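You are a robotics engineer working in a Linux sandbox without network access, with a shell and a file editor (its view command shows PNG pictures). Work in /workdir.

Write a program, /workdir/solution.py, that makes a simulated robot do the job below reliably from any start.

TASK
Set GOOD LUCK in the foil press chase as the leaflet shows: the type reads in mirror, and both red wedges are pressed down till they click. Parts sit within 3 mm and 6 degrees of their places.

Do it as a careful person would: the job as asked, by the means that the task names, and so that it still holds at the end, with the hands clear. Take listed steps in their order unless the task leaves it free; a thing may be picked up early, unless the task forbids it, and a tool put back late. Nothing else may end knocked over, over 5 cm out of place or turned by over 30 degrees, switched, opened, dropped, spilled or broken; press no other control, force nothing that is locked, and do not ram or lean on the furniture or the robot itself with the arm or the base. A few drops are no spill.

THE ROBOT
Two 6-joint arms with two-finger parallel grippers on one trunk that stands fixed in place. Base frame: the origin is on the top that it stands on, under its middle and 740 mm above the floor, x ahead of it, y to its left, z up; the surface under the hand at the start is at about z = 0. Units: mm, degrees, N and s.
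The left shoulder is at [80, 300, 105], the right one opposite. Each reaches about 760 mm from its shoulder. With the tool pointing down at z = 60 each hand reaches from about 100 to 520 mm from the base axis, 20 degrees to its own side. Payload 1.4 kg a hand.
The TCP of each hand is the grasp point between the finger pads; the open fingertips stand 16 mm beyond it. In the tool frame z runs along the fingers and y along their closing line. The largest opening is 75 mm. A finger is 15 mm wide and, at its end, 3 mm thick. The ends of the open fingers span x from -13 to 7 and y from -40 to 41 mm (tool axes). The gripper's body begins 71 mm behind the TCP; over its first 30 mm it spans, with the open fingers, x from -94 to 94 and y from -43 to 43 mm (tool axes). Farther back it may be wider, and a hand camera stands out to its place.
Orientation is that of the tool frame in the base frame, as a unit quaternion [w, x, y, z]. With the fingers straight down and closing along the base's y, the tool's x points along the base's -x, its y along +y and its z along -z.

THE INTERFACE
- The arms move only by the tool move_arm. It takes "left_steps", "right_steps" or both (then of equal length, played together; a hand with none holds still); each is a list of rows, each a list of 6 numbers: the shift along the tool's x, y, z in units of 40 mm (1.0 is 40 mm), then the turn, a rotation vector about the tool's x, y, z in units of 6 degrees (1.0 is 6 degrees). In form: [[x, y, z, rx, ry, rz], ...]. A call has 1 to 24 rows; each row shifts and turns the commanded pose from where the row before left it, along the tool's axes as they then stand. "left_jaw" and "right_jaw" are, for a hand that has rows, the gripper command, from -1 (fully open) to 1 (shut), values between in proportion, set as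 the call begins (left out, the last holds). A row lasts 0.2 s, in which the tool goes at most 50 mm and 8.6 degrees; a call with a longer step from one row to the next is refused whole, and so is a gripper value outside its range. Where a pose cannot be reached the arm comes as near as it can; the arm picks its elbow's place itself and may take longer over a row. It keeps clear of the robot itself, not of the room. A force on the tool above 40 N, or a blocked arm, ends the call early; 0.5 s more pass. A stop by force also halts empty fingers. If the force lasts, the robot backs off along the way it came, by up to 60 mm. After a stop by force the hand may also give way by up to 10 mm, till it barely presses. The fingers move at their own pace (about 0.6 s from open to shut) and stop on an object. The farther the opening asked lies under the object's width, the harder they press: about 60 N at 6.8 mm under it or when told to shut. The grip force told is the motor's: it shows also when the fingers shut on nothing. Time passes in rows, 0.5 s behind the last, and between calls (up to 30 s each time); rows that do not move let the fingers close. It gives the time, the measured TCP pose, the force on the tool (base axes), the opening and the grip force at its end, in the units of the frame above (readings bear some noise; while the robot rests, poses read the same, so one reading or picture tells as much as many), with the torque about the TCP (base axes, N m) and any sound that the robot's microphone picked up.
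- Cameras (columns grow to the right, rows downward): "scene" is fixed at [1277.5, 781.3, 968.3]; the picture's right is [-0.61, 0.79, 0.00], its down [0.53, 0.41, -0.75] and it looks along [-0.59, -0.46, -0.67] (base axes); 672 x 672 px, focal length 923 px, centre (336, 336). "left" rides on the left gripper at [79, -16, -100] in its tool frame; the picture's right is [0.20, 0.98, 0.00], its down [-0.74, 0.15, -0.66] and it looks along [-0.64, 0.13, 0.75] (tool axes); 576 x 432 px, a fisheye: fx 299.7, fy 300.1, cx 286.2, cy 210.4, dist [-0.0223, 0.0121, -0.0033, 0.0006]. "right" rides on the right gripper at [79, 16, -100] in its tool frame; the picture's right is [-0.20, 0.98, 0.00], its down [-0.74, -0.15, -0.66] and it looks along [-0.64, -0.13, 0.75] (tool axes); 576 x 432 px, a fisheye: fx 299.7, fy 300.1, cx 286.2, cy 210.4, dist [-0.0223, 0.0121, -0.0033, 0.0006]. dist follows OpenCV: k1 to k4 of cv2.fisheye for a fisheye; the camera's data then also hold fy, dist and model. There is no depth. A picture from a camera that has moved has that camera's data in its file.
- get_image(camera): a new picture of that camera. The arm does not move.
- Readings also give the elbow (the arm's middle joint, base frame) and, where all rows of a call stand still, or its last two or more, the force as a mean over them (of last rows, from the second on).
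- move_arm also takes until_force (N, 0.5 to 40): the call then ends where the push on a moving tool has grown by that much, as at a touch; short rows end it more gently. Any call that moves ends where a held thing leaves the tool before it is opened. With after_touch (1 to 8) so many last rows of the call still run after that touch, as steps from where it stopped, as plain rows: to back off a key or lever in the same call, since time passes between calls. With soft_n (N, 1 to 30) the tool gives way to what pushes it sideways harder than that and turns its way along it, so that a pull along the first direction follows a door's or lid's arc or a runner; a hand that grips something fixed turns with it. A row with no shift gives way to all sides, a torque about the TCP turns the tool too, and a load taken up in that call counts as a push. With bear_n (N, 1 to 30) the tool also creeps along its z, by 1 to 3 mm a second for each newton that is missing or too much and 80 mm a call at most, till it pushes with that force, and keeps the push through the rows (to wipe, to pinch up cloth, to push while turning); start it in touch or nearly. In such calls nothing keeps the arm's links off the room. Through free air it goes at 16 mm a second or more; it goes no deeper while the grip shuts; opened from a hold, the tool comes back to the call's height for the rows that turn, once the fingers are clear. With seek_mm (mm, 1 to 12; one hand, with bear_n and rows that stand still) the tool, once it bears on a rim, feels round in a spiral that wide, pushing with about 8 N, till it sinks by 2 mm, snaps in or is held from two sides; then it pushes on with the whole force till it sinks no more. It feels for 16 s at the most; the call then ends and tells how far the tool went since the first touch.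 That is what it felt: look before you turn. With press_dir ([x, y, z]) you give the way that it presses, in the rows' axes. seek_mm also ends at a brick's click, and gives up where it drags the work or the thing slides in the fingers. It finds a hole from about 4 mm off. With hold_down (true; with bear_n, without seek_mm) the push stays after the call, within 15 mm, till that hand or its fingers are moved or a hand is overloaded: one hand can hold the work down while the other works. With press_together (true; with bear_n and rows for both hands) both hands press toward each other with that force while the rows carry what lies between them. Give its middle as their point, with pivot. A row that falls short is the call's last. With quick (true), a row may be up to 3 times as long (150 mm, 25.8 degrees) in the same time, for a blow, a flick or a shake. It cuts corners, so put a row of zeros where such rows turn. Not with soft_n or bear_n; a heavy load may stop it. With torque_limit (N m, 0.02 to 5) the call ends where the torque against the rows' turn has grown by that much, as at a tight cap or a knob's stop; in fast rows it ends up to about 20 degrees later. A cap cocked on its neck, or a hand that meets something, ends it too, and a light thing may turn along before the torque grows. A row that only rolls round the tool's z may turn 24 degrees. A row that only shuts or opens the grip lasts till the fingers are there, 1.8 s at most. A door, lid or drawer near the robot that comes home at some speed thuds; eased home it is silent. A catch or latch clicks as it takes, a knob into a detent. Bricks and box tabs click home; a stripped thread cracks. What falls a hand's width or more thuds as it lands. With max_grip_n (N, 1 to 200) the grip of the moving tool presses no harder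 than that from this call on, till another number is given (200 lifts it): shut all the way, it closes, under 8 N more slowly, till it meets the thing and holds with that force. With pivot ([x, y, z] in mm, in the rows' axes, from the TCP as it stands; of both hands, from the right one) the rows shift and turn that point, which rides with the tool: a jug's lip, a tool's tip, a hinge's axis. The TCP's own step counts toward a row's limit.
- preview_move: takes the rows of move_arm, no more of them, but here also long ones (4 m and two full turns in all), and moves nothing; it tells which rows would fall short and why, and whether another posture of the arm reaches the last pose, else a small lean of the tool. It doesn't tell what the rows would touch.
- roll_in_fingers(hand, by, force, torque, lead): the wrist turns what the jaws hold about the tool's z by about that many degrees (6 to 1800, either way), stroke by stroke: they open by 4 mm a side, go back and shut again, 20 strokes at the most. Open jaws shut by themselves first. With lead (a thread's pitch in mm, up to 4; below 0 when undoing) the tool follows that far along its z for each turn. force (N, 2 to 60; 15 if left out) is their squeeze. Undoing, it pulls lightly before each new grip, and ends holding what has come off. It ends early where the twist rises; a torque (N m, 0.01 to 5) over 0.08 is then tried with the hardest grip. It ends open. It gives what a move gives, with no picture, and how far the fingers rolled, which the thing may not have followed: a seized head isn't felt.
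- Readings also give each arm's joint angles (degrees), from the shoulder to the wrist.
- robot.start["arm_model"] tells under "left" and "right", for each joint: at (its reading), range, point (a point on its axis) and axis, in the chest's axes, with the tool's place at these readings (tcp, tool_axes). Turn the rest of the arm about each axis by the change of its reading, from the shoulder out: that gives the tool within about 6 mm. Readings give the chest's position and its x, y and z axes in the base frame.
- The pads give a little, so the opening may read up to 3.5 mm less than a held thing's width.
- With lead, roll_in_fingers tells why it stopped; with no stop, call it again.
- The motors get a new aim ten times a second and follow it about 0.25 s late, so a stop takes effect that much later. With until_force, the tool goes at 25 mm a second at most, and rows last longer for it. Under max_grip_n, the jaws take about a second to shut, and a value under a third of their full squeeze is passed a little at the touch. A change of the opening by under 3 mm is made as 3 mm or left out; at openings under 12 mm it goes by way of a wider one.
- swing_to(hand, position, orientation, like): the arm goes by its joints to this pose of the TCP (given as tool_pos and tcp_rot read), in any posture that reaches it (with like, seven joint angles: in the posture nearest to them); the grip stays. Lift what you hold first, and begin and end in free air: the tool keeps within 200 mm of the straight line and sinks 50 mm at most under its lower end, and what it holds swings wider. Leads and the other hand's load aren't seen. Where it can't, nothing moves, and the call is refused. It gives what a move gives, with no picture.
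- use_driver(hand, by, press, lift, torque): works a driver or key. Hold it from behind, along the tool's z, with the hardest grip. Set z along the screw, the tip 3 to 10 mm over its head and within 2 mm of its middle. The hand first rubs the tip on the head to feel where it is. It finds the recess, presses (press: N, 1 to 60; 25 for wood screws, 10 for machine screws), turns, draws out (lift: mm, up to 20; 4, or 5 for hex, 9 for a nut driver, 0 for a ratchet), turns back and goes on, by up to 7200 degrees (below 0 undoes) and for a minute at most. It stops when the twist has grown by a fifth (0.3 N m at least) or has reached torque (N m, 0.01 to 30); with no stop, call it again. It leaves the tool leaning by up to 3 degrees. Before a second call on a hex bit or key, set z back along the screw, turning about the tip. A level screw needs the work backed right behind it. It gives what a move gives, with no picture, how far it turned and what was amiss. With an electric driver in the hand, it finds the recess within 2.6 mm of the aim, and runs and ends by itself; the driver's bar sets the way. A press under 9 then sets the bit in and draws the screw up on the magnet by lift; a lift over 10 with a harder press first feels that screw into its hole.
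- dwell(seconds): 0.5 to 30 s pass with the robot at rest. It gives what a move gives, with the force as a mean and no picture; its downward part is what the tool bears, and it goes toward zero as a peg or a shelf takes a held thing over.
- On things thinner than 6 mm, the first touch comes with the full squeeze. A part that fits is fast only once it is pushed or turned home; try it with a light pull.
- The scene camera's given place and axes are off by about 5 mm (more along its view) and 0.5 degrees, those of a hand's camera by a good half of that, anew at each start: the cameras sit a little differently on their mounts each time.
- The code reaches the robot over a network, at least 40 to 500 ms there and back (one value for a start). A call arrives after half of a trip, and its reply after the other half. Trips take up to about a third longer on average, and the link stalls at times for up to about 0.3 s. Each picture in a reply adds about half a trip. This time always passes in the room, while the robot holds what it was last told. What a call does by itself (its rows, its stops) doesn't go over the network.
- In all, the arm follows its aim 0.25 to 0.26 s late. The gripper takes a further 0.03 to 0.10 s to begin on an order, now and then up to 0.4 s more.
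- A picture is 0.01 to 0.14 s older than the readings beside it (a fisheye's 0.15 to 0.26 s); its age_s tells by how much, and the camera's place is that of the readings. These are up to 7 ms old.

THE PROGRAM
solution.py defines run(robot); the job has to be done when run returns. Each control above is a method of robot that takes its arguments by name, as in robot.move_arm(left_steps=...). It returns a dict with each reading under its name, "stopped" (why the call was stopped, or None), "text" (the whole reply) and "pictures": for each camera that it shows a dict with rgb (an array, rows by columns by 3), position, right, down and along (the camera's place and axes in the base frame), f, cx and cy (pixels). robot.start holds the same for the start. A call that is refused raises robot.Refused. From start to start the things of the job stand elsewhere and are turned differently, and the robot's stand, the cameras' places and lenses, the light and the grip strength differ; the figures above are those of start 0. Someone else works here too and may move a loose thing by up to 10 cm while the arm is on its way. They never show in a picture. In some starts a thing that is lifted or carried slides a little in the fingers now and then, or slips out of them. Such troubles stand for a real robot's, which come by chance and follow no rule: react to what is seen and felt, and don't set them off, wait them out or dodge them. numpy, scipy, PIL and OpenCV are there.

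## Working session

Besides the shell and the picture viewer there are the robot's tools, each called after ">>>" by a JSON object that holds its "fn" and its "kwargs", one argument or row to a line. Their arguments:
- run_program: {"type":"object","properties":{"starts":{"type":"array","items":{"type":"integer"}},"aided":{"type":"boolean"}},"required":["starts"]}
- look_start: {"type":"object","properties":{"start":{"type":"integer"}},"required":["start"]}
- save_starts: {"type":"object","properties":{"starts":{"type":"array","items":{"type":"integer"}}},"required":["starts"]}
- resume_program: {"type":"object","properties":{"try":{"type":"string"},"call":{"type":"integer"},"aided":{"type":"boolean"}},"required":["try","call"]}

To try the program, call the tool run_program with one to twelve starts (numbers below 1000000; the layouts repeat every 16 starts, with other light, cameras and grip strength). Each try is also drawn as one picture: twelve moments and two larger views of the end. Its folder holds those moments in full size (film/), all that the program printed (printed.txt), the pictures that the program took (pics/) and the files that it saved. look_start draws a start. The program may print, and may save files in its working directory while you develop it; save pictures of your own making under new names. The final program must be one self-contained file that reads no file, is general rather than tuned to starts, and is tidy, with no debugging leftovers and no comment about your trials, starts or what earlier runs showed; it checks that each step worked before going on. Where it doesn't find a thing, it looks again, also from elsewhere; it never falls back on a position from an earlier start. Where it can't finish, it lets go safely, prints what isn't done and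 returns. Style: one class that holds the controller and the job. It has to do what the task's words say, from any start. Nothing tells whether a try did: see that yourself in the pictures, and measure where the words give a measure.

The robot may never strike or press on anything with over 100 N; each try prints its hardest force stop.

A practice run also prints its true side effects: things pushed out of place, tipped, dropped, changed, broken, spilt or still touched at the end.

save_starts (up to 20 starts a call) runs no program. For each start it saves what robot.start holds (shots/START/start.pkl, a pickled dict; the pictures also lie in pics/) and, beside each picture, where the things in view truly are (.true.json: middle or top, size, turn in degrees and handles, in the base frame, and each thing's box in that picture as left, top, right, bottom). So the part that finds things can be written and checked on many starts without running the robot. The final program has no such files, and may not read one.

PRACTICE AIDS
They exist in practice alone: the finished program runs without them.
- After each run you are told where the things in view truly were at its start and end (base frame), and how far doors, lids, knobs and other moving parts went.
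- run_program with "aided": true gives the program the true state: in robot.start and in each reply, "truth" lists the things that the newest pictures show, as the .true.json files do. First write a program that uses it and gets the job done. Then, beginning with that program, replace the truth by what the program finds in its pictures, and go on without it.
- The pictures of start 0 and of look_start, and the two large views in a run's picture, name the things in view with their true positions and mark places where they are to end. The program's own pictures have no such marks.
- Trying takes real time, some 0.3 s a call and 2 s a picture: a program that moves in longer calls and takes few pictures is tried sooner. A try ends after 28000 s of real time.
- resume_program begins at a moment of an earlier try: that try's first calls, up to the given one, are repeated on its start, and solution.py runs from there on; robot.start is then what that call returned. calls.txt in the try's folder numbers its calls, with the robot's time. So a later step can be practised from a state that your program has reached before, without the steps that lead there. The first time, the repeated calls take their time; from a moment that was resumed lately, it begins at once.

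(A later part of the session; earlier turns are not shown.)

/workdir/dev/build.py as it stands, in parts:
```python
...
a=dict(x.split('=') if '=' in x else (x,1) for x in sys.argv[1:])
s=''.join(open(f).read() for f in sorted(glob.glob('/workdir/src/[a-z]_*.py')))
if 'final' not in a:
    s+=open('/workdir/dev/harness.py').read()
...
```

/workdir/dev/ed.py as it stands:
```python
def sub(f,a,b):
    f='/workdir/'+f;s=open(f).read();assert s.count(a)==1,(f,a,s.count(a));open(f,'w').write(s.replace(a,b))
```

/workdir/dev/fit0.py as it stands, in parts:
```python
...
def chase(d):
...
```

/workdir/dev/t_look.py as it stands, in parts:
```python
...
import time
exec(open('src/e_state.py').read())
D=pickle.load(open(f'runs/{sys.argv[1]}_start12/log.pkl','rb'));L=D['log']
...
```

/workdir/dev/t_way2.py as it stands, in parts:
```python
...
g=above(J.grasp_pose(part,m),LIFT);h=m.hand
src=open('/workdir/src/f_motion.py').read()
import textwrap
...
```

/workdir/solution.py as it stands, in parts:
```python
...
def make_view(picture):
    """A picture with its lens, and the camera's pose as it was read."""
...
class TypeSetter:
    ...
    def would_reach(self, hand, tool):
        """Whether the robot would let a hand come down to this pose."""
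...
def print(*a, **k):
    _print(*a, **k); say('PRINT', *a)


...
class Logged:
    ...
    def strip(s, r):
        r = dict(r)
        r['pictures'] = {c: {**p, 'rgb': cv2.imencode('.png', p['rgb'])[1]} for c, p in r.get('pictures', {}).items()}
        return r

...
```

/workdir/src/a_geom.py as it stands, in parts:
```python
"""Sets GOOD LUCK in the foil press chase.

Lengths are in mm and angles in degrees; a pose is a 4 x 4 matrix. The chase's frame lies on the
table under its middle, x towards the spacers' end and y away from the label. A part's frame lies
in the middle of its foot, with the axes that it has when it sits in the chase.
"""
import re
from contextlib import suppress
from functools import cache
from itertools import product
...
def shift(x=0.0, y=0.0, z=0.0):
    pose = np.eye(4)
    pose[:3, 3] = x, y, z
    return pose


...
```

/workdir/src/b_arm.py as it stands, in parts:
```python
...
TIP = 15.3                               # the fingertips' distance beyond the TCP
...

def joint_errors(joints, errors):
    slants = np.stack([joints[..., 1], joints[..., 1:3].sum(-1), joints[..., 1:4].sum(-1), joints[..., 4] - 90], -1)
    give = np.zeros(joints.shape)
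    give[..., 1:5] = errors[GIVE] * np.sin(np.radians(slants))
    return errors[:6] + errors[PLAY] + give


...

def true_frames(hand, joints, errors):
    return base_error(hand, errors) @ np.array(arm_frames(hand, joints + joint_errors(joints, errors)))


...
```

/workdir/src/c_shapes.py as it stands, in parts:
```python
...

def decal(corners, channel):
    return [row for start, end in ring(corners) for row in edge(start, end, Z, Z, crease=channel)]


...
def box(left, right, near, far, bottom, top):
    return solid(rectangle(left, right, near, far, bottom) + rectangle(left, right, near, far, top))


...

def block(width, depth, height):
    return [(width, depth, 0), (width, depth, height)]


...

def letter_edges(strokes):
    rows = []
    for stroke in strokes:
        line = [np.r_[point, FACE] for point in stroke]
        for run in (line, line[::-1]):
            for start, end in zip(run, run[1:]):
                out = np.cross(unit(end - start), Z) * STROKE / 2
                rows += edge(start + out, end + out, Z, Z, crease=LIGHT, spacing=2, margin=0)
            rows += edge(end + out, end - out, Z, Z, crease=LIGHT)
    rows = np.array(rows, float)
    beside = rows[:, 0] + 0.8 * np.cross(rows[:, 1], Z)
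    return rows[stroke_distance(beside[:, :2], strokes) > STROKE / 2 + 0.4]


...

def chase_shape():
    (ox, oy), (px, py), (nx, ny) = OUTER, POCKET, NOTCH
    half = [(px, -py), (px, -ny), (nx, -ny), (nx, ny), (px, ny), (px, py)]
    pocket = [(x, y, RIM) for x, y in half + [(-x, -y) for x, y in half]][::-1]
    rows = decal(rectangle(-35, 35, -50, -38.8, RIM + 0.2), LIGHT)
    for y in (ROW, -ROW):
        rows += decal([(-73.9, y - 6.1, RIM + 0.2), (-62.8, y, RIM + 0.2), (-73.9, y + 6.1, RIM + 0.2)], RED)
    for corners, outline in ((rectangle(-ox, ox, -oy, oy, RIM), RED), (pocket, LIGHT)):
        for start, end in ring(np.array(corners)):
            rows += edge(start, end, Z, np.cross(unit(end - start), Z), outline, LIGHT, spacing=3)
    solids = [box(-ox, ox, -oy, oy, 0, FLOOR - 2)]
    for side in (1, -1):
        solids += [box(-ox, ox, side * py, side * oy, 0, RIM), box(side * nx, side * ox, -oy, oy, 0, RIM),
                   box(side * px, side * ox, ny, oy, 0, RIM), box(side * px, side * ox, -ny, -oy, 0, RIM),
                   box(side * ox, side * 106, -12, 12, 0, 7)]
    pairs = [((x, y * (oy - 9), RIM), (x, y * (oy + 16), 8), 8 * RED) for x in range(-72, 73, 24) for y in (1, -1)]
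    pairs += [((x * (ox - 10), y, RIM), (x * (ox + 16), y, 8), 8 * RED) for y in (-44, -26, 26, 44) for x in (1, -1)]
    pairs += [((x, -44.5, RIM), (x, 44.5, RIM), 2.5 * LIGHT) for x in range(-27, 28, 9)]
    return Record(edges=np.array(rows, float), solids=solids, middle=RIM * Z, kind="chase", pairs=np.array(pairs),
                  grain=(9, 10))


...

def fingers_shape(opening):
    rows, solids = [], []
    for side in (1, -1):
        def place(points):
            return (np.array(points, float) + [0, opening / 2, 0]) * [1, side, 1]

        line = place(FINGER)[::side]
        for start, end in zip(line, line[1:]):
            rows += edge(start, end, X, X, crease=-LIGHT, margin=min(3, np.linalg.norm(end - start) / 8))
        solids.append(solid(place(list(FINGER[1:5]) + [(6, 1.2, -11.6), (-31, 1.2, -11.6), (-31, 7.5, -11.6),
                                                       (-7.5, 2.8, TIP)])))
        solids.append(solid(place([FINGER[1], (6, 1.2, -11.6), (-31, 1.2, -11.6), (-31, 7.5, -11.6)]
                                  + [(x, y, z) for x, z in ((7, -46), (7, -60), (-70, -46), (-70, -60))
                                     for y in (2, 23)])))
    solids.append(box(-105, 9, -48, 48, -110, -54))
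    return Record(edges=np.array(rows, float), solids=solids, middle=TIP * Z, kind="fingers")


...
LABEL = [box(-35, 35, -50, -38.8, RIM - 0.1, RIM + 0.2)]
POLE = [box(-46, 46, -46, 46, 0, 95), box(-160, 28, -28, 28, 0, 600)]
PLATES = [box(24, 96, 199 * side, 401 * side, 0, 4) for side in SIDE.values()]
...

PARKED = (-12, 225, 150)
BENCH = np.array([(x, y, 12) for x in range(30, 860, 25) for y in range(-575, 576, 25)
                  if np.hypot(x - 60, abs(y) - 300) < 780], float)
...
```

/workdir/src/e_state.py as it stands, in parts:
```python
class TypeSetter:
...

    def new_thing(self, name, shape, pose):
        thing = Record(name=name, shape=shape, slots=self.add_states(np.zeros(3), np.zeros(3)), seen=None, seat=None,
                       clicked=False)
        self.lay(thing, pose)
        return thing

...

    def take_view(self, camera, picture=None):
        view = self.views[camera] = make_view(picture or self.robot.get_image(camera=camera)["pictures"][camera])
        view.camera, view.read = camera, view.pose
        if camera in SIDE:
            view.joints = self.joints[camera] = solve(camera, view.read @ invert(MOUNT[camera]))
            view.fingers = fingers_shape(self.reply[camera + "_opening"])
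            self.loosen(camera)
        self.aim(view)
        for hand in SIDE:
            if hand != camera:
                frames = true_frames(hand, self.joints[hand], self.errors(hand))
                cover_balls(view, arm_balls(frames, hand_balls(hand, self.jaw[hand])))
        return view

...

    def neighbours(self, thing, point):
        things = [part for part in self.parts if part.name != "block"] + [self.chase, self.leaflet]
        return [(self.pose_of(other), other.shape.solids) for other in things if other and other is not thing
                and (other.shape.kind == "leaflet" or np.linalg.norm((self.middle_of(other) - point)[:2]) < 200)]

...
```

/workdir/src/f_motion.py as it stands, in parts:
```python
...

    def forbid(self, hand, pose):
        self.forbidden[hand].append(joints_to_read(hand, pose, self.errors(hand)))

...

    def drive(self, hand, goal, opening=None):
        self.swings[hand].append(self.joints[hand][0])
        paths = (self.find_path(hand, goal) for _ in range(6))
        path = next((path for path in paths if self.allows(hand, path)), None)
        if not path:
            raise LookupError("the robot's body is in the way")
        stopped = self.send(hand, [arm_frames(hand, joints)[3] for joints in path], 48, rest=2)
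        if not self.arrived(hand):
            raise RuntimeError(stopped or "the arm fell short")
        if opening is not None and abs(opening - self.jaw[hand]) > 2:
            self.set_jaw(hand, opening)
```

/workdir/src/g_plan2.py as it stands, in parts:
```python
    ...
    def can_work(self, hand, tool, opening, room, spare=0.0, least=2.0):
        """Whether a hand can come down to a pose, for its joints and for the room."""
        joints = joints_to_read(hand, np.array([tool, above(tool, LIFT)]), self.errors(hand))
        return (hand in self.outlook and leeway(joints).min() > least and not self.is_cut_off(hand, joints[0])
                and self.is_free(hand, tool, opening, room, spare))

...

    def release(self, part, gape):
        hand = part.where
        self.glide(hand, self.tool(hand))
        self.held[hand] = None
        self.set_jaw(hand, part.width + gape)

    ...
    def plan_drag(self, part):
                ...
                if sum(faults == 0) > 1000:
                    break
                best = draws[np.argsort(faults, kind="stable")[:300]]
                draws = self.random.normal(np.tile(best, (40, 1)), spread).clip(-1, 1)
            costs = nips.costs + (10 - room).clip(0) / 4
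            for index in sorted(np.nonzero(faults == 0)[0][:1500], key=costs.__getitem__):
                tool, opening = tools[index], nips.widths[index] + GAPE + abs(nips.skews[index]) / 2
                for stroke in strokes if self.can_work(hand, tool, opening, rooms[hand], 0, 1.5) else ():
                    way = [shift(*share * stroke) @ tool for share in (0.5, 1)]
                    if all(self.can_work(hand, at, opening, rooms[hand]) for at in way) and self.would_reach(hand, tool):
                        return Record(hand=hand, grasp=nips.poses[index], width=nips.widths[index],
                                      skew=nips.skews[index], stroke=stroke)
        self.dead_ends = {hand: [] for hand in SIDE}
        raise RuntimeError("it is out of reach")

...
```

```bash
cd /workdir && cat > /tmp/tidy2.py <<'E'
exec(open('/workdir/dev/ed.py').read())
sub('src/g_plan2.py','''                    way = [shift(*share * stroke) @ tool for share in (0.5, 1)]
                    if all(self.can_work(hand, at, opening, rooms[hand]) for at in way) and self.would_reach(hand, tool):
''','''                    way = [shift(*share * stroke) @ tool for share in (0.5, 1)]
                    if (all(self.can_work(hand, at, opening, rooms[hand]) for at in way)
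                            and self.would_reach(hand, tool)):
''')
sub('src/a_geom.py','''"""Sets GOOD LUCK in the foil press chase.

''','''"""Sets GOOD LUCK in the foil press chase.

The scene camera finds the chase and the leaflet's stand; the hands' cameras find the parts and read
their letters. All are measured by fitting their edges to the pictures, which also shows how far the
arms truly are from their readings. The parts go in in the leaflet's order: the bar, the spacers, the
type, and last the wedges, which are pressed till they click. A part that no hand can take straight
to its seat goes by way of the bench.

''')
sub('dev/build.py',"""s=''.join(open(f).read() for f in sorted(glob.glob('/workdir/src/[a-z]_*.py')))
""","""s=''
for f in sorted(glob.glob('/workdir/src/[a-z]_*.py')):
    t=open(f).read().strip('\\n')
    s+=('' if not s else '\\n' if t[0]==' ' else '\\n\\n')+t+'\\n'
""")
E
python /tmp/tidy2.py && python dev/build.py final && python - <<'E'
import ast,re
s=open('/workdir/solution.py').read()
t=ast.parse(s)
print([ (n.name,n.end_lineno-n.lineno+1) for n in ast.walk(t) if isinstance(n,ast.FunctionDef) and not ast.get_docstring(n) and n.end_lineno-n.lineno>=4])
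L=s.split('\n')
for i,l in enumerate(L):
    if l.rstrip()!=l: print('trail',i+1)
    if re.match(r'(def|class|@)',l) and not L[i-1].startswith(('@','#')) and not (L[i-1]==''==L[i-2] and L[i-3]): print('blank',i+1,l)
    if l=='' and i>2 and L[i-1]==''==L[i-2]: print('3blank',i+1)
print(max(map(len,L)))
print([n.name for n in ast.walk(t) if isinstance(n,ast.ClassDef)])
E
grep -n "open(\|print(\|import " solution.py; grep -n "#" solution.py | cut -c1-150
```

```text
2131 lines
[('invert', 5), ('joint_errors', 5), ('letter_edges', 12), ('chase_shape', 20), ('fingers_shape', 16), ('is_likely', 7), ('__init__', 22), ('add_states', 6), ('reading', 5), ('new_thing', 5), ('take_view', 13), ('hidden_by_leaflet', 5), ('drive', 11), ('release', 5), ('do_job', 14), ('fits', 5), ('all_sit', 6), ('is_read', 7)]
120
['TypeSetter']
13:import re
14:from contextlib import suppress
15:from functools import cache
16:from itertools import product
17:from types import SimpleNamespace as Record
19:import cv2
20:import numpy as np
21:from scipy.sparse import csr_matrix
22:from scipy.sparse.csgraph import dijkstra
23:from scipy.spatial import ConvexHull
24:from scipy.spatial.transform import Rotation
2103:                print("While drawing back:", trouble)
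2123:            print("Stopped:", trouble)
2127:        print("Not done: " + ", ".join(undone) if undone else "GOOD LUCK is set, and both wedges have clicked.")
26:# ---------------------------------------------------------------- poses
95:# ---------------------------------------------------------------- arms
102:STIFFNESS = np.array([80, 80, 80, 10, 10, 10])           # N m to the radian
105:TIP = 15.3                               # the fingertips' distance beyond the TCP
180:# What the readings leave out, and its likely size: the joints' offsets, their play, the base's
181:# shift and tilt, and the give of four joints under the arm's weight.
208:# Balls (x, y, z, radius) that cover the upper arm, the forearm, the wrist and the gripper's body.
214:# A finger's rim: tool x and z, and how far its inner and outer faces lie behind the pad.
259:# ---------------------------------------------------------------- shapes
261:# Colour channels; an edge is brighter in its channel on its left.
266:ANY = np.full(3, 9.0)                    # stands for a step of any colour
269:RIM, FLOOR = 16.0, 6.0                   # heights of the chase's top and of its pocket's floor
270:OUTER, POCKET, NOTCH = (82.5, 54.0), (58.3, 35.0), (64.7, 9.2)       # half sizes
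271:ROW = 22.0                               # a row's distance from the chase's middle
272:DEPTH = 25.0                             # of every part, across its row
273:BRASS, BODY, FACE = 20.6, 21.8, 23.0     # heights of a type block's brass, of its shoulder and of its letter
282:# Each type block's width, and the middle lines of its mirrored letter.
423:# A finger's outline in its own camera: tool x, distance from the pad, tool z.
455:SHAPES["spacer"].edges[:, 0] = (SHAPES["spacer"].edges[:, 0] - 9.5 * Z) * [0.98, 0.99, 0.935] + 9.5 * Z    # bevelled
466:GRAIN = 0.8                              # mm to a pixel of the letters' patterns
468:# The ways in which a part can lie; the first is upright.
508:PAD = TIP - 4                            # where the pads bear, along the tool's z
510:LIFT = 38.0                              # the height from which the hand comes down on a part
511:GAPE, RELEASE = 14.0, 7.0                # how much wider than a part the fingers open, on the bench and in the chase
512:DRAG = 70.0                              # how far a part is drawn over the bench in one stroke
513:PRESS = 33                               # the force, in N, at which pressing on a wedge is given up
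514:TWO_WAY = ("O", "bar", "spacer", "wedge")        # parts that may sit either way round
624:# ---------------------------------------------------------------- pictures
717:    if shape.kind == "spacer":           # its top is bright unless it mirrors the gripper; its sides barely show
903:# How far a good fit may still be off: as a share of its range, and in three shifts and three turns.
1029:        # One Kalman filter holds the errors of the arms and of the scene camera, and the things' places.
1037:    # ------------------------------------------------------------ the map
1112:    # ------------------------------------------------------------ looking
1323:    # ------------------------------------------------------------ moving
1492:    # ------------------------------------------------------------ searching
1533:    # ------------------------------------------------------------ planning
1655:    # ------------------------------------------------------------ handling
1811:    # ------------------------------------------------------------ in the chase
1960:    # ------------------------------------------------------------ the job
```

```bash
cd /workdir && cat > /tmp/tidy3.py <<'E'
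exec(open('/workdir/dev/ed.py').read())
def doc(f,head,text,ind=4):
    sub(f,head+'\n',head+'\n'+' '*ind+'"""'+text+'"""\n')
doc('src/b_arm.py','def joint_errors(joints, errors):','By how much the joints stand off their readings.')
doc('src/b_arm.py','def true_frames(hand, joints, errors):',"Where an arm's frames truly are at these readings.")
doc('src/c_shapes.py','def letter_edges(strokes):',"The edge samples round a letter's strokes.")
doc('src/c_shapes.py','def chase_shape():',"The chase with its label and marks. Its pairs are two points and the colour step between them.")
doc('src/c_shapes.py','def fingers_shape(opening):',"The gripper as its own camera sees it, in the tool's frame.")
doc('src/c_shapes.py','def decal(corners, channel):',"The edge samples round a flat patch.")
doc('src/e_state.py','    def new_thing(self, name, shape, pose):','''A thing for the map. `where` is the bench, the chase or a hand; in the last two, `local` is its pose there.

        `seen` is the view that last showed it, `sure` tells whether one did from close by, and `seat` is its
        place once it is set.''',8)
doc('src/e_state.py','    def take_view(self, camera, picture=None):','A new picture, with what the other arm hides taken out.',8)
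doc('src/e_state.py','    def neighbours(self, thing, point):','The poses and solids of the other things near a point.',8)
doc('src/f_motion.py','    def drive(self, hand, goal, opening=None):','Takes a hand along a free way to a pose, and checks that it got there.',8)
doc('src/f_motion.py','    def forbid(self, hand, pose):',"Notes a posture that an arm did not get to.",8)
doc('src/g_plan2.py','    def release(self, part, gape):',"Takes the push off a held part, and opens the fingers by the gape.",8)
sub('src/e_state.py','    def take_view(self, camera, picture=None):','    def take_view(self, camera):')
sub('src/e_state.py','make_view(picture or self.robot','make_view(self.robot')
sub('src/c_shapes.py','POLE = [box(','# The robot\'s own fixed parts: its trunk, and the plates and turrets that the arms stand on.\nPOLE = [box(')
sub('src/c_shapes.py','\n\nPAD = TIP - 4 ','\n\n# ---------------------------------------------------------------- holds and places\n\nPAD = TIP - 4 ')
sub('src/c_shapes.py','PARKED = (-12, 225, 150)\n','# Where a hand waits, the points of the bench that are searched, and the stands from which it is done.\nPARKED = (-12, 225, 150)\n')
sub('src/c_shapes.py','def block(width, depth, height):\n','def block(width, depth, height):\n    """The level sections of a plain block."""\n')
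E
grep -n "take_view(" src/*.py dev/harness.py dev/py dev/*.py | grep -v "^dev/x\|^dev/t" | head -12; python /tmp/tidy3.py && python dev/build.py final && awk 'length>120' solution.py; python -c "
import importlib.util,time
t=time.time();sp=importlib.util.spec_from_file_location('s','/workdir/solution.py');m=importlib.util.module_from_spec(sp);sp.loader.exec_module(m);print('ok',time.time()-t)"
```

```text
src/e_state.py:109:    def take_view(self, camera, picture=None):
src/e_state.py:295:        view = self.take_view(hand)
src/h_job.py:7:            self.find_fingers(self.take_view(hand))
src/h_job.py:11:                view = missing and self.take_view(camera)
src/h_job.py:23:                    self.find_fingers(self.take_view(hand))
2151 lines
ok 0.42020177841186523
```

>>> {"fn": "run_program", "kwargs": {
  "starts": [128,129,130,131,132,133,134,135,136,137,138,139],
  "aided": false
}}

```text
start 128: the program ran to its end; ended at 1017 s after 642 calls; force stops 0; side effects: none; picture: runs/041_start128/film.png
truly, at the start (base frame, mm): line spacing bar middle [796.0, 248.0, 5.0], turned -29.0 degrees; end spacer middle [299.0, 209.0, 10.0], turned 18.0 degrees; letter g type block middle [501.0, 42.0, 12.0], turned -46.0 degrees; letter o type block middle [703.0, 166.0, 12.0], turned -119.0 degrees; letter o type block middle [338.0, -5.0, 12.0], turned -145.0 degrees; letter d type block middle [445.0, 78.0, 12.0], turned 150.0 degrees; end spacer middle [220.0, 56.0, 10.0], turned 100.0 degrees; letter l type block middle [490.0, 345.0, 12.0], turned -11.0 degrees; letter u type block middle [105.0, 79.0, 12.0], turned 27.0 degrees; letter c type block middle [551.0, 95.0, 12.0], turned -80.0 degrees; letter k type block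 middle [652.0, 7.0, 12.0], turned -165.0 degrees; locking wedge middle [350.0, 264.0, 7.0], turned 55.0 degrees; leaflet middle [479.0, -148.0, 133.0], turned 180.0 degrees; letter t type block middle [230.0, 140.0, 12.0], turned 176.0 degrees; letter e type block middle [610.0, 200.0, 12.0], turned 180.0 degrees; leaflet middle [450.0, -571.0, 133.0], turned 0.0 degrees
truly, at the end (base frame, mm): line spacing bar middle [450.0, 165.0, 11.0], turned 0.0 degrees; end spacer middle [398.0, 143.0, 16.0], turned 0.0 degrees; letter g type block middle [415.0, 143.0, 18.0], turned 180.0 degrees; letter o type block middle [460.0, 143.0, 18.0], turned 0.0 degrees; letter o type block middle [437.0, 143.0, 18.0], turned 180.0 degrees; letter d type block middle [482.0, 143.0, 18.0], turned 180.0 degrees; end spacer middle [398.0, 187.0, 16.0], turned -180.0 degrees; letter l type block middle [413.0, 187.0, 18.0], turned -180.0 degrees; letter u type block middle [435.0, 187.0, 18.0], turned -180.0 degrees; letter c type block middle [457.0, 187.0, 18.0], turned -180.0 degrees; letter k type block middle [481.0, 187.0, 18.0], turned -180.0 degrees; locking wedge middle [501.0, 143.0, 17.0], turned -180.0 degrees; locking wedge middle [501.0, 187.0, 17.0], turned 179.0 degrees; letter t type block middle [230.0, 140.0, 12.0], turned 176.0 degrees; leaflet middle [479.0, -148.0, 133.0], turned 180.0 degrees; leaflet middle [450.0, -571.0, 133.0], turned 0.0 degrees
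GOOD LUCK is set, and both wedges have clicked.

start 129: the program ran to its end; ended at 865 s after 568 calls; force stops 0; side effects: none; picture: runs/041_start129/film.png
truly, at the start (base frame, mm): line spacing bar middle [338.0, 232.0, 5.0], turned -6.0 degrees; end spacer middle [340.0, -314.0, 10.0], turned 30.0 degrees; letter g type block middle [129.0, 378.0, 12.0], turned 61.0 degrees; letter o type block middle [312.0, 132.0, 12.0], turned 108.0 degrees; letter o type block middle [137.0, 110.0, 12.0], turned 176.0 degrees; letter d type block middle [387.0, -148.0, 12.0], turned -97.0 degrees; end spacer middle [349.0, 5.0, 10.0], turned 83.0 degrees; letter l type block middle [138.0, 173.0, 12.0], turned -34.0 degrees; letter u type block middle [108.0, -31.0, 12.0], turned -105.0 degrees; letter c type block middle [304.0, 385.0, 12.0], turned 88.0 degrees; letter k type block middle [264.0, 137.0, 12.0], turned -112.0 degrees; locking wedge middle [316.0, -144.0, 7.0], turned -35.0 degrees; locking wedge middle [352.0, 75.0, 7.0], turned 108.0 degrees; letter t type block middle [260.0, -220.0, 12.0], turned -94.0 degrees; letter e type block middle [200.0, 160.0, 12.0], turned -90.0 degrees; leaflet middle [557.0, -31.0, 133.0], turned -97.0 degrees
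truly, at the end (base frame, mm): line spacing bar middle [235.0, 0.0, 11.0], turned -90.0 degrees; end spacer middle [213.0, -52.0, 16.0], turned 90.0 degrees; letter g type block middle [257.0, -35.0, 18.0], turned -90.0 degrees; letter o type block middle [257.0, 10.0, 18.0], turned 90.0 degrees; letter o type block middle [257.0, -13.0, 18.0], turned -90.0 degrees; letter d type block middle [257.0, 32.0, 18.0], turned -90.0 degrees; end spacer middle [257.0, -52.0, 16.0], turned 90.0 degrees; letter l type block middle [213.0, -37.0, 18.0], turned -90.0 degrees; letter u type block middle [213.0, -15.0, 18.0], turned -90.0 degrees; letter c type block middle [213.0, 7.0, 18.0], turned -90.0 degrees; letter k type block middle [213.0, 31.0, 18.0], turned -90.0 degrees; locking wedge middle [213.0, 51.0, 17.0], turned 91.0 degrees; locking wedge middle [257.0, 51.0, 17.0], turned 90.0 degrees; letter t type block middle [260.0, -220.0, 12.0], turned -94.0 degrees; letter e type block middle [200.0, 160.0, 12.0], turned -90.0 degrees; leaflet middle [557.0, -31.0, 133.0], turned -97.0 degrees
GOOD LUCK is set, and both wedges have clicked.

start 130: the program ran to its end; ended at 880 s after 521 calls; force stops 0; side effects: none; picture: runs/041_start130/film.png
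truly, at the start (base frame, mm): line spacing bar middle [153.0, 199.0, 5.0], turned 23.0 degrees; letter g type block middle [384.0, 130.0, 12.0], turned 94.0 degrees; letter o type block middle [202.0, 130.0, 12.0], turned -171.0 degrees; letter o type block middle [149.0, 82.0, 12.0], turned -154.0 degrees; letter d type block middle [192.0, -320.0, 12.0], turned -116.0 degrees; end spacer middle [150.0, -17.0, 10.0], turned -30.0 degrees; letter l type block middle [346.0, 175.0, 12.0], turned -51.0 degrees; letter u type block middle [228.0, -121.0, 12.0], turned 82.0 degrees; letter c type block middle [420.0, 1.0, 12.0], turned 31.0 degrees; letter k type block middle [234.0, 343.0, 12.0], turned -16.0 degrees; locking wedge middle [411.0, -81.0, 7.0], turned 122.0 degrees; locking wedge middle [408.0, -288.0, 7.0], turned 159.0 degrees; letter t type block middle [310.0, -220.0, 12.0], turned -94.0 degrees; letter e type block middle [250.0, 160.0, 12.0], turned -90.0 degrees; leaflet middle [589.0, -33.0, 133.0], turned -85.0 degrees
truly, at the end (base frame, mm): line spacing bar middle [285.0, 0.0, 11.0], turned -90.0 degrees; end spacer middle [263.0, -52.0, 16.0], turned -90.0 degrees; letter g type block middle [307.0, -35.0, 18.0], turned -90.0 degrees; letter o type block middle [307.0, -13.0, 18.0], turned -90.0 degrees; letter o type block middle [307.0, 10.0, 18.0], turned -90.0 degrees; letter d type block middle [307.0, 32.0, 18.0], turned -90.0 degrees; end spacer middle [307.0, -52.0, 16.0], turned 90.0 degrees; letter l type block middle [263.0, -37.0, 18.0], turned -90.0 degrees; letter u type block middle [263.0, -15.0, 18.0], turned -90.0 degrees; letter c type block middle [263.0, 7.0, 18.0], turned -90.0 degrees; letter k type block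 middle [263.0, 30.0, 18.0], turned -90.0 degrees; locking wedge middle [307.0, 51.0, 17.0], turned -90.0 degrees; locking wedge middle [263.0, 51.0, 17.0], turned -90.0 degrees; letter t type block middle [310.0, -220.0, 12.0], turned -94.0 degrees; letter e type block middle [250.0, 160.0, 12.0], turned -90.0 degrees; leaflet middle [589.0, -33.0, 133.0], turned -85.0 degrees
GOOD LUCK is set, and both wedges have clicked.

start 131: the program ran to its end; ended at 812 s after 489 calls; force stops 0; side effects: none; picture: runs/041_start131/film.png
truly, at the start (base frame, mm): line spacing bar middle [204.0, 118.0, 5.0], turned -29.0 degrees; end spacer middle [449.0, -510.0, 10.0], turned 30.0 degrees; letter g type block middle [308.0, -87.0, 12.0], turned 57.0 degrees; letter o type block middle [112.0, -30.0, 12.0], turned -150.0 degrees; letter o type block middle [466.0, -347.0, 12.0], turned -165.0 degrees; letter d type block middle [619.0, -521.0, 12.0], turned -119.0 degrees; end spacer middle [460.0, -158.0, 10.0], turned -2.0 degrees; letter l type block middle [162.0, -111.0, 12.0], turned 34.0 degrees; letter u type block middle [555.0, -245.0, 12.0], turned -148.0 degrees; letter c type block middle [497.0, -187.0, 12.0], turned -74.0 degrees; letter k type block middle [352.0, -57.0, 12.0], turned 169.0 degrees; locking wedge middle [707.0, -346.0, 7.0], turned 90.0 degrees; locking wedge middle [473.0, -560.0, 7.0], turned -27.0 degrees; letter t type block middle [516.0, -361.0, 12.0], turned -49.0 degrees; leaflet middle [513.0, 58.0, 133.0], turned -49.0 degrees; letter e type block middle [205.0, -134.0, 12.0], turned -45.0 degrees
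truly, at the end (base frame, mm): line spacing bar middle [343.0, -222.0, 11.0], turned -45.0 degrees; end spacer middle [364.0, -276.0, 16.0], turned -45.0 degrees; letter g type block middle [383.0, -232.0, 18.0], turned -45.0 degrees; letter o type block middle [351.0, -200.0, 18.0], turned -45.0 degrees; letter o type block middle [367.0, -216.0, 18.0], turned 135.0 degrees; letter d type block middle [336.0, -185.0, 18.0], turned -45.0 degrees; end spacer middle [396.0, -244.0, 16.0], turned -45.0 degrees; letter l type block middle [353.0, -264.0, 18.0], turned -45.0 degrees; letter u type block middle [338.0, -249.0, 18.0], turned -45.0 degrees; letter c type block middle [322.0, -233.0, 18.0], turned -45.0 degrees; letter k type block middle [305.0, -217.0, 18.0], turned -45.0 degrees; locking wedge middle [291.0, -202.0, 17.0], turned -45.0 degrees; locking wedge middle [322.0, -171.0, 17.0], turned -44.0 degrees; letter e type block middle [205.0, -134.0, 12.0], turned -45.0 degrees; letter t type block middle [516.0, -361.0, 12.0], turned -49.0 degrees; leaflet middle [513.0, 58.0, 133.0], turned -49.0 degrees
GOOD LUCK is set, and both wedges have clicked.

start 132: the program ran to its end; ended at 1112 s after 692 calls; force stops 0; side effects: none; picture: runs/041_start132/film.png
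truly, at the start (base frame, mm): line spacing bar middle [396.0, 107.0, 5.0], turned -113.0 degrees; end spacer middle [396.0, -4.0, 10.0], turned 131.0 degrees; letter g type block middle [275.0, 236.0, 12.0], turned 126.0 degrees; letter o type block middle [159.0, 38.0, 12.0], turned -68.0 degrees; letter o type block middle [408.0, -172.0, 12.0], turned -121.0 degrees; letter d type block middle [199.0, 179.0, 12.0], turned -172.0 degrees; end spacer middle [329.0, -351.0, 10.0], turned -62.0 degrees; letter l type block middle [412.0, 341.0, 12.0], turned -129.0 degrees; letter u type block middle [75.0, -100.0, 12.0], turned 82.0 degrees; letter c type block middle [227.0, 390.0, 12.0], turned 118.0 degrees; letter k type block middle [358.0, 283.0, 12.0], turned 129.0 degrees; locking wedge middle [382.0, -255.0, 7.0], turned -71.0 degrees; locking wedge middle [470.0, -304.0, 7.0], turned -70.0 degrees; letter t type block middle [310.0, -220.0, 12.0], turned -94.0 degrees; letter e type block middle [250.0, 160.0, 12.0], turned -90.0 degrees; leaflet middle [584.0, 68.0, 133.0], turned -98.0 degrees
truly, at the end (base frame, mm): line spacing bar middle [285.0, 0.0, 11.0], turned -90.0 degrees; end spacer middle [307.0, -52.0, 16.0], turned -90.0 degrees; letter g type block middle [307.0, -35.0, 18.0], turned -90.0 degrees; letter o type block middle [307.0, 10.0, 18.0], turned -90.0 degrees; letter o type block middle [307.0, -13.0, 18.0], turned -90.0 degrees; letter d type block middle [307.0, 32.0, 18.0], turned -90.0 degrees; end spacer middle [263.0, -52.0, 16.0], turned 90.0 degrees; letter l type block middle [263.0, -37.0, 18.0], turned -90.0 degrees; letter u type block middle [263.0, -15.0, 18.0], turned -90.0 degrees; letter c type block middle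 [263.0, 7.0, 18.0], turned -90.0 degrees; letter k type block middle [263.0, 31.0, 18.0], turned -90.0 degrees; locking wedge middle [307.0, 51.0, 17.0], turned -90.0 degrees; locking wedge middle [263.0, 51.0, 17.0], turned -90.0 degrees; letter t type block middle [310.0, -220.0, 12.0], turned -94.0 degrees; letter e type block middle [250.0, 160.0, 12.0], turned -90.0 degrees; leaflet middle [584.0, 68.0, 133.0], turned -98.0 degrees
GOOD LUCK is set, and both wedges have clicked.

start 133: the program ran to its end; ended at 793 s after 505 calls; force stops 0; side effects: none; picture: runs/041_start133/film.png
truly, at the start (base frame, mm): line spacing bar middle [435.0, 276.0, 5.0], turned -69.0 degrees; end spacer middle [461.0, -74.0, 10.0], turned 178.0 degrees; letter g type block middle [332.0, 164.0, 12.0], turned -175.0 degrees; letter o type block middle [432.0, 89.0, 12.0], turned -143.0 degrees; letter o type block middle [428.0, 19.0, 12.0], turned -8.0 degrees; letter d type block middle [450.0, 152.0, 12.0], turned 134.0 degrees; end spacer middle [323.0, -114.0, 10.0], turned 35.0 degrees; letter l type block middle [130.0, 30.0, 12.0], turned -72.0 degrees; letter u type block middle [180.0, -312.0, 12.0], turned -125.0 degrees; letter c type block middle [343.0, 306.0, 12.0], turned -61.0 degrees; letter k type block middle [208.0, 275.0, 12.0], turned 107.0 degrees; locking wedge middle [383.0, 105.0, 7.0], turned 79.0 degrees; locking wedge middle [376.0, 16.0, 7.0], turned 32.0 degrees; letter t type block middle [310.0, -170.0, 12.0], turned -94.0 degrees; letter e type block middle [250.0, 210.0, 12.0], turned -90.0 degrees; leaflet middle [605.0, 23.0, 133.0], turned -97.0 degrees
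truly, at the end (base frame, mm): line spacing bar middle [285.0, 50.0, 11.0], turned -90.0 degrees; end spacer middle [263.0, -2.0, 16.0], turned 90.0 degrees; letter g type block middle [307.0, 15.0, 18.0], turned -90.0 degrees; letter o type block middle [307.0, 60.0, 18.0], turned 90.0 degrees; letter o type block middle [307.0, 37.0, 18.0], turned 90.0 degrees; letter d type block middle [307.0, 82.0, 18.0], turned -90.0 degrees; end spacer middle [307.0, -2.0, 16.0], turned 90.0 degrees; letter l type block middle [263.0, 13.0, 18.0], turned -90.0 degrees; letter u type block middle [263.0, 35.0, 18.0], turned -90.0 degrees; letter c type block middle [263.0, 57.0, 18.0], turned -90.0 degrees; letter k type block middle [263.0, 81.0, 18.0], turned -90.0 degrees; locking wedge middle [263.0, 101.0, 17.0], turned 91.0 degrees; locking wedge middle [307.0, 101.0, 17.0], turned 90.0 degrees; letter e type block middle [250.0, 210.0, 12.0], turned -90.0 degrees; letter t type block middle [310.0, -170.0, 12.0], turned -94.0 degrees
GOOD LUCK is set, and both wedges have clicked.

start 134: the program ran to its end; ended at 805 s after 501 calls; force stops 0; side effects: none; picture: runs/041_start134/film.png
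truly, at the start (base frame, mm): line spacing bar middle [126.0, -69.0, 5.0], turned 91.0 degrees; end spacer middle [373.0, -320.0, 10.0], turned -36.0 degrees; letter g type block middle [330.0, -336.0, 12.0], turned 103.0 degrees; letter o type block middle [300.0, 166.0, 12.0], turned -97.0 degrees; letter o type block middle [217.0, -102.0, 12.0], turned -66.0 degrees; letter d type block middle [261.0, -463.0, 12.0], turned 83.0 degrees; end spacer middle [142.0, -241.0, 10.0], turned -102.0 degrees; letter l type block middle [391.0, -147.0, 12.0], turned -136.0 degrees; letter u type block middle [442.0, -254.0, 12.0], turned -41.0 degrees; letter c type block middle [138.0, 68.0, 12.0], turned 83.0 degrees; letter k type block middle [204.0, -37.0, 12.0], turned 148.0 degrees; locking wedge middle [426.0, -374.0, 7.0], turned 112.0 degrees; locking wedge middle [199.0, -548.0, 7.0], turned 119.0 degrees; letter t type block middle [310.0, -420.0, 12.0], turned -94.0 degrees; leaflet middle [611.0, -250.0, 133.0], turned -78.0 degrees; letter e type block middle [250.0, -40.0, 12.0], turned -90.0 degrees
truly, at the end (base frame, mm): line spacing bar middle [285.0, -200.0, 11.0], turned 90.0 degrees; end spacer middle [307.0, -252.0, 16.0], turned -90.0 degrees; letter g type block middle [307.0, -235.0, 18.0], turned -90.0 degrees; letter o type block middle [307.0, -190.0, 18.0], turned -90.0 degrees; letter o type block middle [307.0, -213.0, 18.0], turned -90.0 degrees; letter d type block middle [307.0, -168.0, 18.0], turned -90.0 degrees; end spacer middle [263.0, -252.0, 16.0], turned -90.0 degrees; letter l type block middle [263.0, -237.0, 18.0], turned -90.0 degrees; letter u type block middle [263.0, -215.0, 18.0], turned -90.0 degrees; letter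 c type block middle [263.0, -193.0, 18.0], turned -90.0 degrees; letter k type block middle [263.0, -169.0, 18.0], turned -90.0 degrees; locking wedge middle [307.0, -149.0, 17.0], turned 90.0 degrees; locking wedge middle [263.0, -149.0, 17.0], turned 91.0 degrees; letter t type block middle [310.0, -420.0, 12.0], turned -94.0 degrees; letter e type block middle [250.0, -40.0, 12.0], turned -90.0 degrees; leaflet middle [611.0, -250.0, 133.0], turned -78.0 degrees
GOOD LUCK is set, and both wedges have clicked.

start 135: the program ran to its end; ended at 909 s after 540 calls; force stops 0; side effects: none; picture: runs/041_start135/film.png
truly, at the start (base frame, mm): line spacing bar middle [424.0, 496.0, 5.0], turned -135.0 degrees; end spacer middle [414.0, -17.0, 10.0], turned 5.0 degrees; letter g type block middle [154.0, 171.0, 12.0], turned -42.0 degrees; letter o type block middle [412.0, 124.0, 12.0], turned -165.0 degrees; letter d type block middle [335.0, -30.0, 12.0], turned -80.0 degrees; end spacer middle [243.0, -208.0, 10.0], turned 147.0 degrees; letter l type block middle [418.0, 245.0, 12.0], turned 2.0 degrees; letter u type block middle [165.0, -199.0, 12.0], turned 5.0 degrees; letter c type block middle [361.0, 242.0, 12.0], turned 175.0 degrees; letter k type block middle [284.0, 392.0, 12.0], turned 56.0 degrees; locking wedge middle [423.0, 58.0, 7.0], turned 58.0 degrees; locking wedge middle [408.0, 191.0, 7.0], turned 66.0 degrees; letter e type block middle [250.0, 260.0, 12.0], turned -90.0 degrees; letter t type block middle [310.0, -120.0, 12.0], turned -94.0 degrees; leaflet middle [572.0, 133.0, 133.0], turned -93.0 degrees
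truly, at the end (base frame, mm): line spacing bar middle [285.0, 100.0, 11.0], turned 90.0 degrees; end spacer middle [307.0, 48.0, 16.0], turned 90.0 degrees; letter g type block middle [307.0, 65.0, 18.0], turned -90.0 degrees; letter o type block middle [307.0, 87.0, 18.0], turned 90.0 degrees; letter o type block middle [307.0, 110.0, 18.0], turned 90.0 degrees; letter d type block middle [307.0, 133.0, 18.0], turned -90.0 degrees; end spacer middle [263.0, 47.0, 16.0], turned -90.0 degrees; letter l type block middle [263.0, 63.0, 18.0], turned -90.0 degrees; letter u type block middle [263.0, 85.0, 18.0], turned -90.0 degrees; letter c type block middle [263.0, 107.0, 18.0], turned -90.0 degrees; letter k type block middle [264.0, 131.0, 18.0], turned -90.0 degrees; locking wedge middle [307.0, 151.0, 17.0], turned 90.0 degrees; locking wedge middle [263.0, 151.0, 17.0], turned 90.0 degrees; letter e type block middle [250.0, 260.0, 12.0], turned -90.0 degrees; letter t type block middle [315.0, -119.0, 12.0], turned -84.0 degrees; leaflet middle [572.0, 133.0, 133.0], turned -93.0 degrees
GOOD LUCK is set, and both wedges have clicked.

start 136: the program ran to its end; ended at 805 s after 499 calls; force stops 0; side effects: none; picture: runs/041_start136/film.png
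truly, at the start (base frame, mm): line spacing bar middle [126.0, 181.0, 5.0], turned 173.0 degrees; end spacer middle [305.0, -271.0, 10.0], turned 123.0 degrees; letter g type block middle [384.0, -1.0, 12.0], turned -71.0 degrees; letter o type block middle [420.0, 396.0, 12.0], turned 61.0 degrees; letter o type block middle [375.0, 163.0, 12.0], turned -89.0 degrees; letter d type block middle [179.0, 101.0, 12.0], turned 161.0 degrees; end spacer middle [109.0, -169.0, 10.0], turned -147.0 degrees; letter l type block middle [223.0, 355.0, 12.0], turned 104.0 degrees; letter u type block middle [310.0, -89.0, 12.0], turned 169.0 degrees; letter c type block middle [365.0, 388.0, 12.0], turned 105.0 degrees; letter k type block middle [354.0, 260.0, 12.0], turned 20.0 degrees; locking wedge middle [174.0, -180.0, 7.0], turned -24.0 degrees; locking wedge middle [400.0, -119.0, 7.0], turned 19.0 degrees; letter t type block middle [310.0, -170.0, 12.0], turned -94.0 degrees; letter e type block middle [250.0, 210.0, 12.0], turned -90.0 degrees; leaflet middle [610.0, 58.0, 133.0], turned -90.0 degrees
truly, at the end (base frame, mm): line spacing bar middle [285.0, 50.0, 11.0], turned 90.0 degrees; end spacer middle [307.0, -2.0, 16.0], turned -90.0 degrees; letter g type block middle [307.0, 15.0, 18.0], turned -90.0 degrees; letter o type block middle [307.0, 60.0, 18.0], turned -90.0 degrees; letter o type block middle [307.0, 37.0, 18.0], turned -90.0 degrees; letter d type block middle [307.0, 82.0, 18.0], turned -90.0 degrees; end spacer middle [263.0, -2.0, 16.0], turned 90.0 degrees; letter l type block middle [263.0, 13.0, 18.0], turned -90.0 degrees; letter u type block middle [263.0, 35.0, 18.0], turned -90.0 degrees; letter c type block middle [263.0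, 57.0, 18.0], turned -90.0 degrees; letter k type block middle [263.0, 81.0, 18.0], turned -90.0 degrees; locking wedge middle [263.0, 101.0, 17.0], turned -90.0 degrees; locking wedge middle [307.0, 101.0, 17.0], turned -90.0 degrees; letter e type block middle [250.0, 210.0, 12.0], turned -90.0 degrees; letter t type block middle [310.0, -170.0, 12.0], turned -94.0 degrees; leaflet middle [610.0, 58.0, 133.0], turned -90.0 degrees
GOOD LUCK is set, and both wedges have clicked.

start 137: the program ran to its end; ended at 744 s after 470 calls; force stops 0; side effects: none; picture: runs/041_start137/film.png
truly, at the start (base frame, mm): line spacing bar middle [300.0, 310.0, 5.0], turned -39.0 degrees; end spacer middle [405.0, -100.0, 10.0], turned 138.0 degrees; letter g type block middle [421.0, 309.0, 12.0], turned 90.0 degrees; letter o type block middle [150.0, 22.0, 12.0], turned -2.0 degrees; letter o type block middle [403.0, -355.0, 12.0], turned 93.0 degrees; letter d type block middle [149.0, 87.0, 12.0], turned -24.0 degrees; end spacer middle [280.0, -296.0, 10.0], turned 39.0 degrees; letter l type block middle [95.0, 151.0, 12.0], turned 24.0 degrees; letter u type block middle [422.0, -195.0, 12.0], turned -52.0 degrees; letter k type block middle [482.0, 220.0, 12.0], turned -47.0 degrees; locking wedge middle [188.0, 150.0, 7.0], turned 11.0 degrees; locking wedge middle [279.0, -139.0, 7.0], turned 61.0 degrees; letter t type block middle [310.0, -220.0, 12.0], turned -94.0 degrees; letter e type block middle [250.0, 160.0, 12.0], turned -90.0 degrees; leaflet middle [596.0, -89.0, 133.0], turned -91.0 degrees
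truly, at the end (base frame, mm): line spacing bar middle [285.0, 0.0, 11.0], turned -90.0 degrees; end spacer middle [263.0, -52.0, 16.0], turned -90.0 degrees; letter g type block middle [307.0, -35.0, 18.0], turned -90.0 degrees; letter o type block middle [307.0, -13.0, 18.0], turned 90.0 degrees; letter o type block middle [307.0, 10.0, 18.0], turned 90.0 degrees; letter d type block middle [307.0, 32.0, 18.0], turned -90.0 degrees; end spacer middle [307.0, -52.0, 16.0], turned 90.0 degrees; letter l type block middle [263.0, -37.0, 18.0], turned -90.0 degrees; letter u type block middle [263.0, -15.0, 18.0], turned -90.0 degrees; letter c type block middle [263.0, 7.0, 18.0], turned -90.0 degrees; letter k type block middle [263.0, 31.0, 18.0], turned -90.0 degrees; locking wedge middle [263.0, 51.0, 17.0], turned 90.0 degrees; locking wedge middle [307.0, 51.0, 17.0], turned -91.0 degrees; letter t type block middle [310.0, -220.0, 12.0], turned -94.0 degrees; letter e type block middle [250.0, 160.0, 12.0], turned -90.0 degrees; leaflet middle [596.0, -89.0, 133.0], turned -91.0 degrees
GOOD LUCK is set, and both wedges have clicked.

start 138: the program ran to its end; ended at 894 s after 586 calls; force stops 0; side effects: none; picture: runs/041_start138/film.png
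truly, at the start (base frame, mm): line spacing bar middle [154.0, 209.0, 5.0], turned 66.0 degrees; end spacer middle [235.0, -243.0, 10.0], turned -150.0 degrees; letter g type block middle [462.0, -47.0, 12.0], turned -24.0 degrees; letter o type block middle [378.0, -13.0, 12.0], turned -111.0 degrees; letter o type block middle [306.0, -333.0, 12.0], turned -131.0 degrees; letter d type block middle [81.0, -58.0, 12.0], turned 113.0 degrees; end spacer middle [410.0, -297.0, 10.0], turned -148.0 degrees; letter l type block middle [425.0, -1.0, 12.0], turned 88.0 degrees; letter u type block middle [369.0, -130.0, 12.0], turned -48.0 degrees; letter c type block middle [405.0, 118.0, 12.0], turned 6.0 degrees; letter k type block middle [189.0, 1.0, 12.0], turned -166.0 degrees; locking wedge middle [240.0, -133.0, 7.0], turned 167.0 degrees; locking wedge middle [194.0, -194.0, 7.0], turned 21.0 degrees; letter t type block middle [310.0, -220.0, 12.0], turned -94.0 degrees; letter e type block middle [250.0, 160.0, 12.0], turned -90.0 degrees; leaflet middle [610.0, 50.0, 133.0], turned -86.0 degrees
truly, at the end (base frame, mm): line spacing bar middle [285.0, 0.0, 11.0], turned 90.0 degrees; end spacer middle [263.0, -52.0, 16.0], turned -90.0 degrees; letter g type block middle [307.0, -35.0, 18.0], turned -90.0 degrees; letter o type block middle [307.0, -13.0, 18.0], turned -90.0 degrees; letter o type block middle [307.0, 10.0, 18.0], turned -90.0 degrees; letter d type block middle [307.0, 33.0, 18.0], turned -90.0 degrees; end spacer middle [307.0, -52.0, 16.0], turned -90.0 degrees; letter l type block middle [263.0, -37.0, 18.0], turned -90.0 degrees; letter u type block middle [263.0, -15.0, 18.0], turned -90.0 degrees; letter c type block middle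 [263.0, 7.0, 18.0], turned -90.0 degrees; letter k type block middle [263.0, 31.0, 18.0], turned -90.0 degrees; locking wedge middle [307.0, 51.0, 17.0], turned -90.0 degrees; locking wedge middle [263.0, 51.0, 17.0], turned 90.0 degrees; letter t type block middle [310.0, -220.0, 12.0], turned -94.0 degrees; letter e type block middle [250.0, 160.0, 12.0], turned -90.0 degrees; leaflet middle [610.0, 50.0, 133.0], turned -86.0 degrees
GOOD LUCK is set, and both wedges have clicked.

start 139: the program ran to its end; ended at 931 s after 575 calls; force stops 0; side effects: none; picture: runs/041_start139/film.png
truly, at the start (base frame, mm): line spacing bar middle [178.0, -62.0, 5.0], turned -174.0 degrees; end spacer middle [466.0, -27.0, 10.0], turned -71.0 degrees; letter g type block middle [194.0, -144.0, 12.0], turned -107.0 degrees; letter o type block middle [390.0, -17.0, 12.0], turned -51.0 degrees; letter o type block middle [337.0, -9.0, 12.0], turned -87.0 degrees; letter d type block middle [611.0, -202.0, 12.0], turned -56.0 degrees; end spacer middle [665.0, -62.0, 10.0], turned -62.0 degrees; letter l type block middle [302.0, -203.0, 12.0], turned 14.0 degrees; letter u type block middle [480.0, -264.0, 12.0], turned 45.0 degrees; letter c type block middle [165.0, 1.0, 12.0], turned -120.0 degrees; letter k type block middle [415.0, -266.0, 12.0], turned 82.0 degrees; locking wedge middle [541.0, -19.0, 7.0], turned 99.0 degrees; locking wedge middle [560.0, -119.0, 7.0], turned -54.0 degrees; leaflet middle [472.0, 169.0, 133.0], turned 8.0 degrees; letter e type block middle [240.0, -150.0, 12.0], turned 0.0 degrees; letter t type block middle [620.0, -90.0, 12.0], turned -4.0 degrees
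truly, at the end (base frame, mm): line spacing bar middle [400.0, -115.0, 11.0], turned -180.0 degrees; end spacer middle [452.0, -93.0, 16.0], turned -180.0 degrees; letter g type block middle [435.0, -93.0, 18.0], turned 0.0 degrees; letter o type block middle [413.0, -93.0, 18.0], turned -180.0 degrees; letter o type block middle [390.0, -93.0, 18.0], turned -180.0 degrees; letter d type block middle [368.0, -93.0, 18.0], turned 0.0 degrees; end spacer middle [452.0, -137.0, 16.0], turned 0.0 degrees; letter l type block middle [437.0, -137.0, 18.0], turned 0.0 degrees; letter u type block middle [415.0, -137.0, 18.0], turned 0.0 degrees; letter c type block middle [393.0, -137.0, 18.0], turned 0.0 degrees; letter k type block middle [369.0, -137.0, 18.0], turned 0.0 degrees; locking wedge middle [349.0, -137.0, 17.0], turned -179.0 degrees; locking wedge middle [349.0, -93.0, 17.0], turned -180.0 degrees; letter e type block middle [240.0, -150.0, 12.0], turned 0.0 degrees; leaflet middle [472.0, 169.0, 133.0], turned 8.0 degrees; leaflet middle [400.0, 621.0, 133.0], turned -180.0 degrees
GOOD LUCK is set, and both wedges have clicked.
```

```bash
cd /workdir && cp solution.py dev/final_041.py && for s in $(seq 128 139); do echo "$s: slips $(grep -c -i 'held thing left' runs/041_start$s/calls.txt) thud $(grep -c -i 'thud' runs/041_start$s/calls.txt) stopped $(grep -c -i 'stopped' runs/041_start$s/calls.txt) | $(cat runs/041_start$s/printed.txt | tail -1 | cut -c1-80)"; done; ls runs/041_start135 | head; head -c 900 runs/041_start135/calls.txt; ls runs/041_start135/pics | wc -l; grep -h -i "held thing left\|thud" runs/041_start1*/calls.txt | cut -c1-260 | head
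```

```text
128: slips 0 thud 0 stopped 0 | GOOD LUCK is set, and both wedges have clicked.
129: slips 0 thud 0 stopped 0 | GOOD LUCK is set, and both wedges have clicked.
130: slips 0 thud 0 stopped 0 | GOOD LUCK is set, and both wedges have clicked.
131: slips 0 thud 0 stopped 0 | GOOD LUCK is set, and both wedges have clicked.
132: slips 0 thud 0 stopped 0 | GOOD LUCK is set, and both wedges have clicked.
133: slips 0 thud 0 stopped 0 | GOOD LUCK is set, and both wedges have clicked.
134: slips 0 thud 0 stopped 0 | GOOD LUCK is set, and both wedges have clicked.
135: slips 0 thud 0 stopped 0 | GOOD LUCK is set, and both wedges have clicked.
136: slips 0 thud 0 stopped 0 | GOOD LUCK is set, and both wedges have clicked.
137: slips 0 thud 0 stopped 0 | GOOD LUCK is set, and both wedges have clicked.
138: slips 0 thud 0 stopped 0 | GOOD LUCK is set, and both wedges have clicked.
139: slips 0 thud 0 stopped 0 | GOOD LUCK is set, and both wedges have clicked.
calls.txt
film
film.png
pics
printed.txt
solution.py
1 0.2 s get_image
2 0.7 s get_image
3 1.2 s get_image
4 7.9 s move_arm
5 11.0 s move_arm
6 11.3 s get_image
7 15.6 s move_arm
8 15.9 s get_image
9 20.4 s move_arm
10 20.6 s get_image
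11 25.5 s move_arm
12 25.8 s get_image
13 26.7 s preview_move
14 29.7 s move_arm
15 30.0 s get_image
16 30.9 s preview_move
17 35.0 s move_arm
18 35.3 s get_image
19 39.5 s move_arm
20 44.1 s move_arm
21 44.4 s get_image
22 47.2 s move_arm
23 47.5 s get_image
24 48.3 s preview_move
25 52.6 s move_arm
26 52.8 s get_image
27 53.6 s preview_move
28 57.8 s move_arm
29 61.0 s move_arm
30 61.3 s get_image
31 64.4 s move_arm
32 66.1 s move_arm
33 66.4 s get_image
34 68.6 s move_arm
35 68.9 s get_image
36 70.3 s move_arm
37 70.6 s get_image
38 71.9 s move_arm
39 73.9 s move_arm
40 79.5 s move_arm
41 79.8 s get_image
42 82.5 s move_arm
43 82.8 s get_image
44 84.2 s move_arm
45 86.0 s move_arm
46 88.0 s move_arm
47 89258
```

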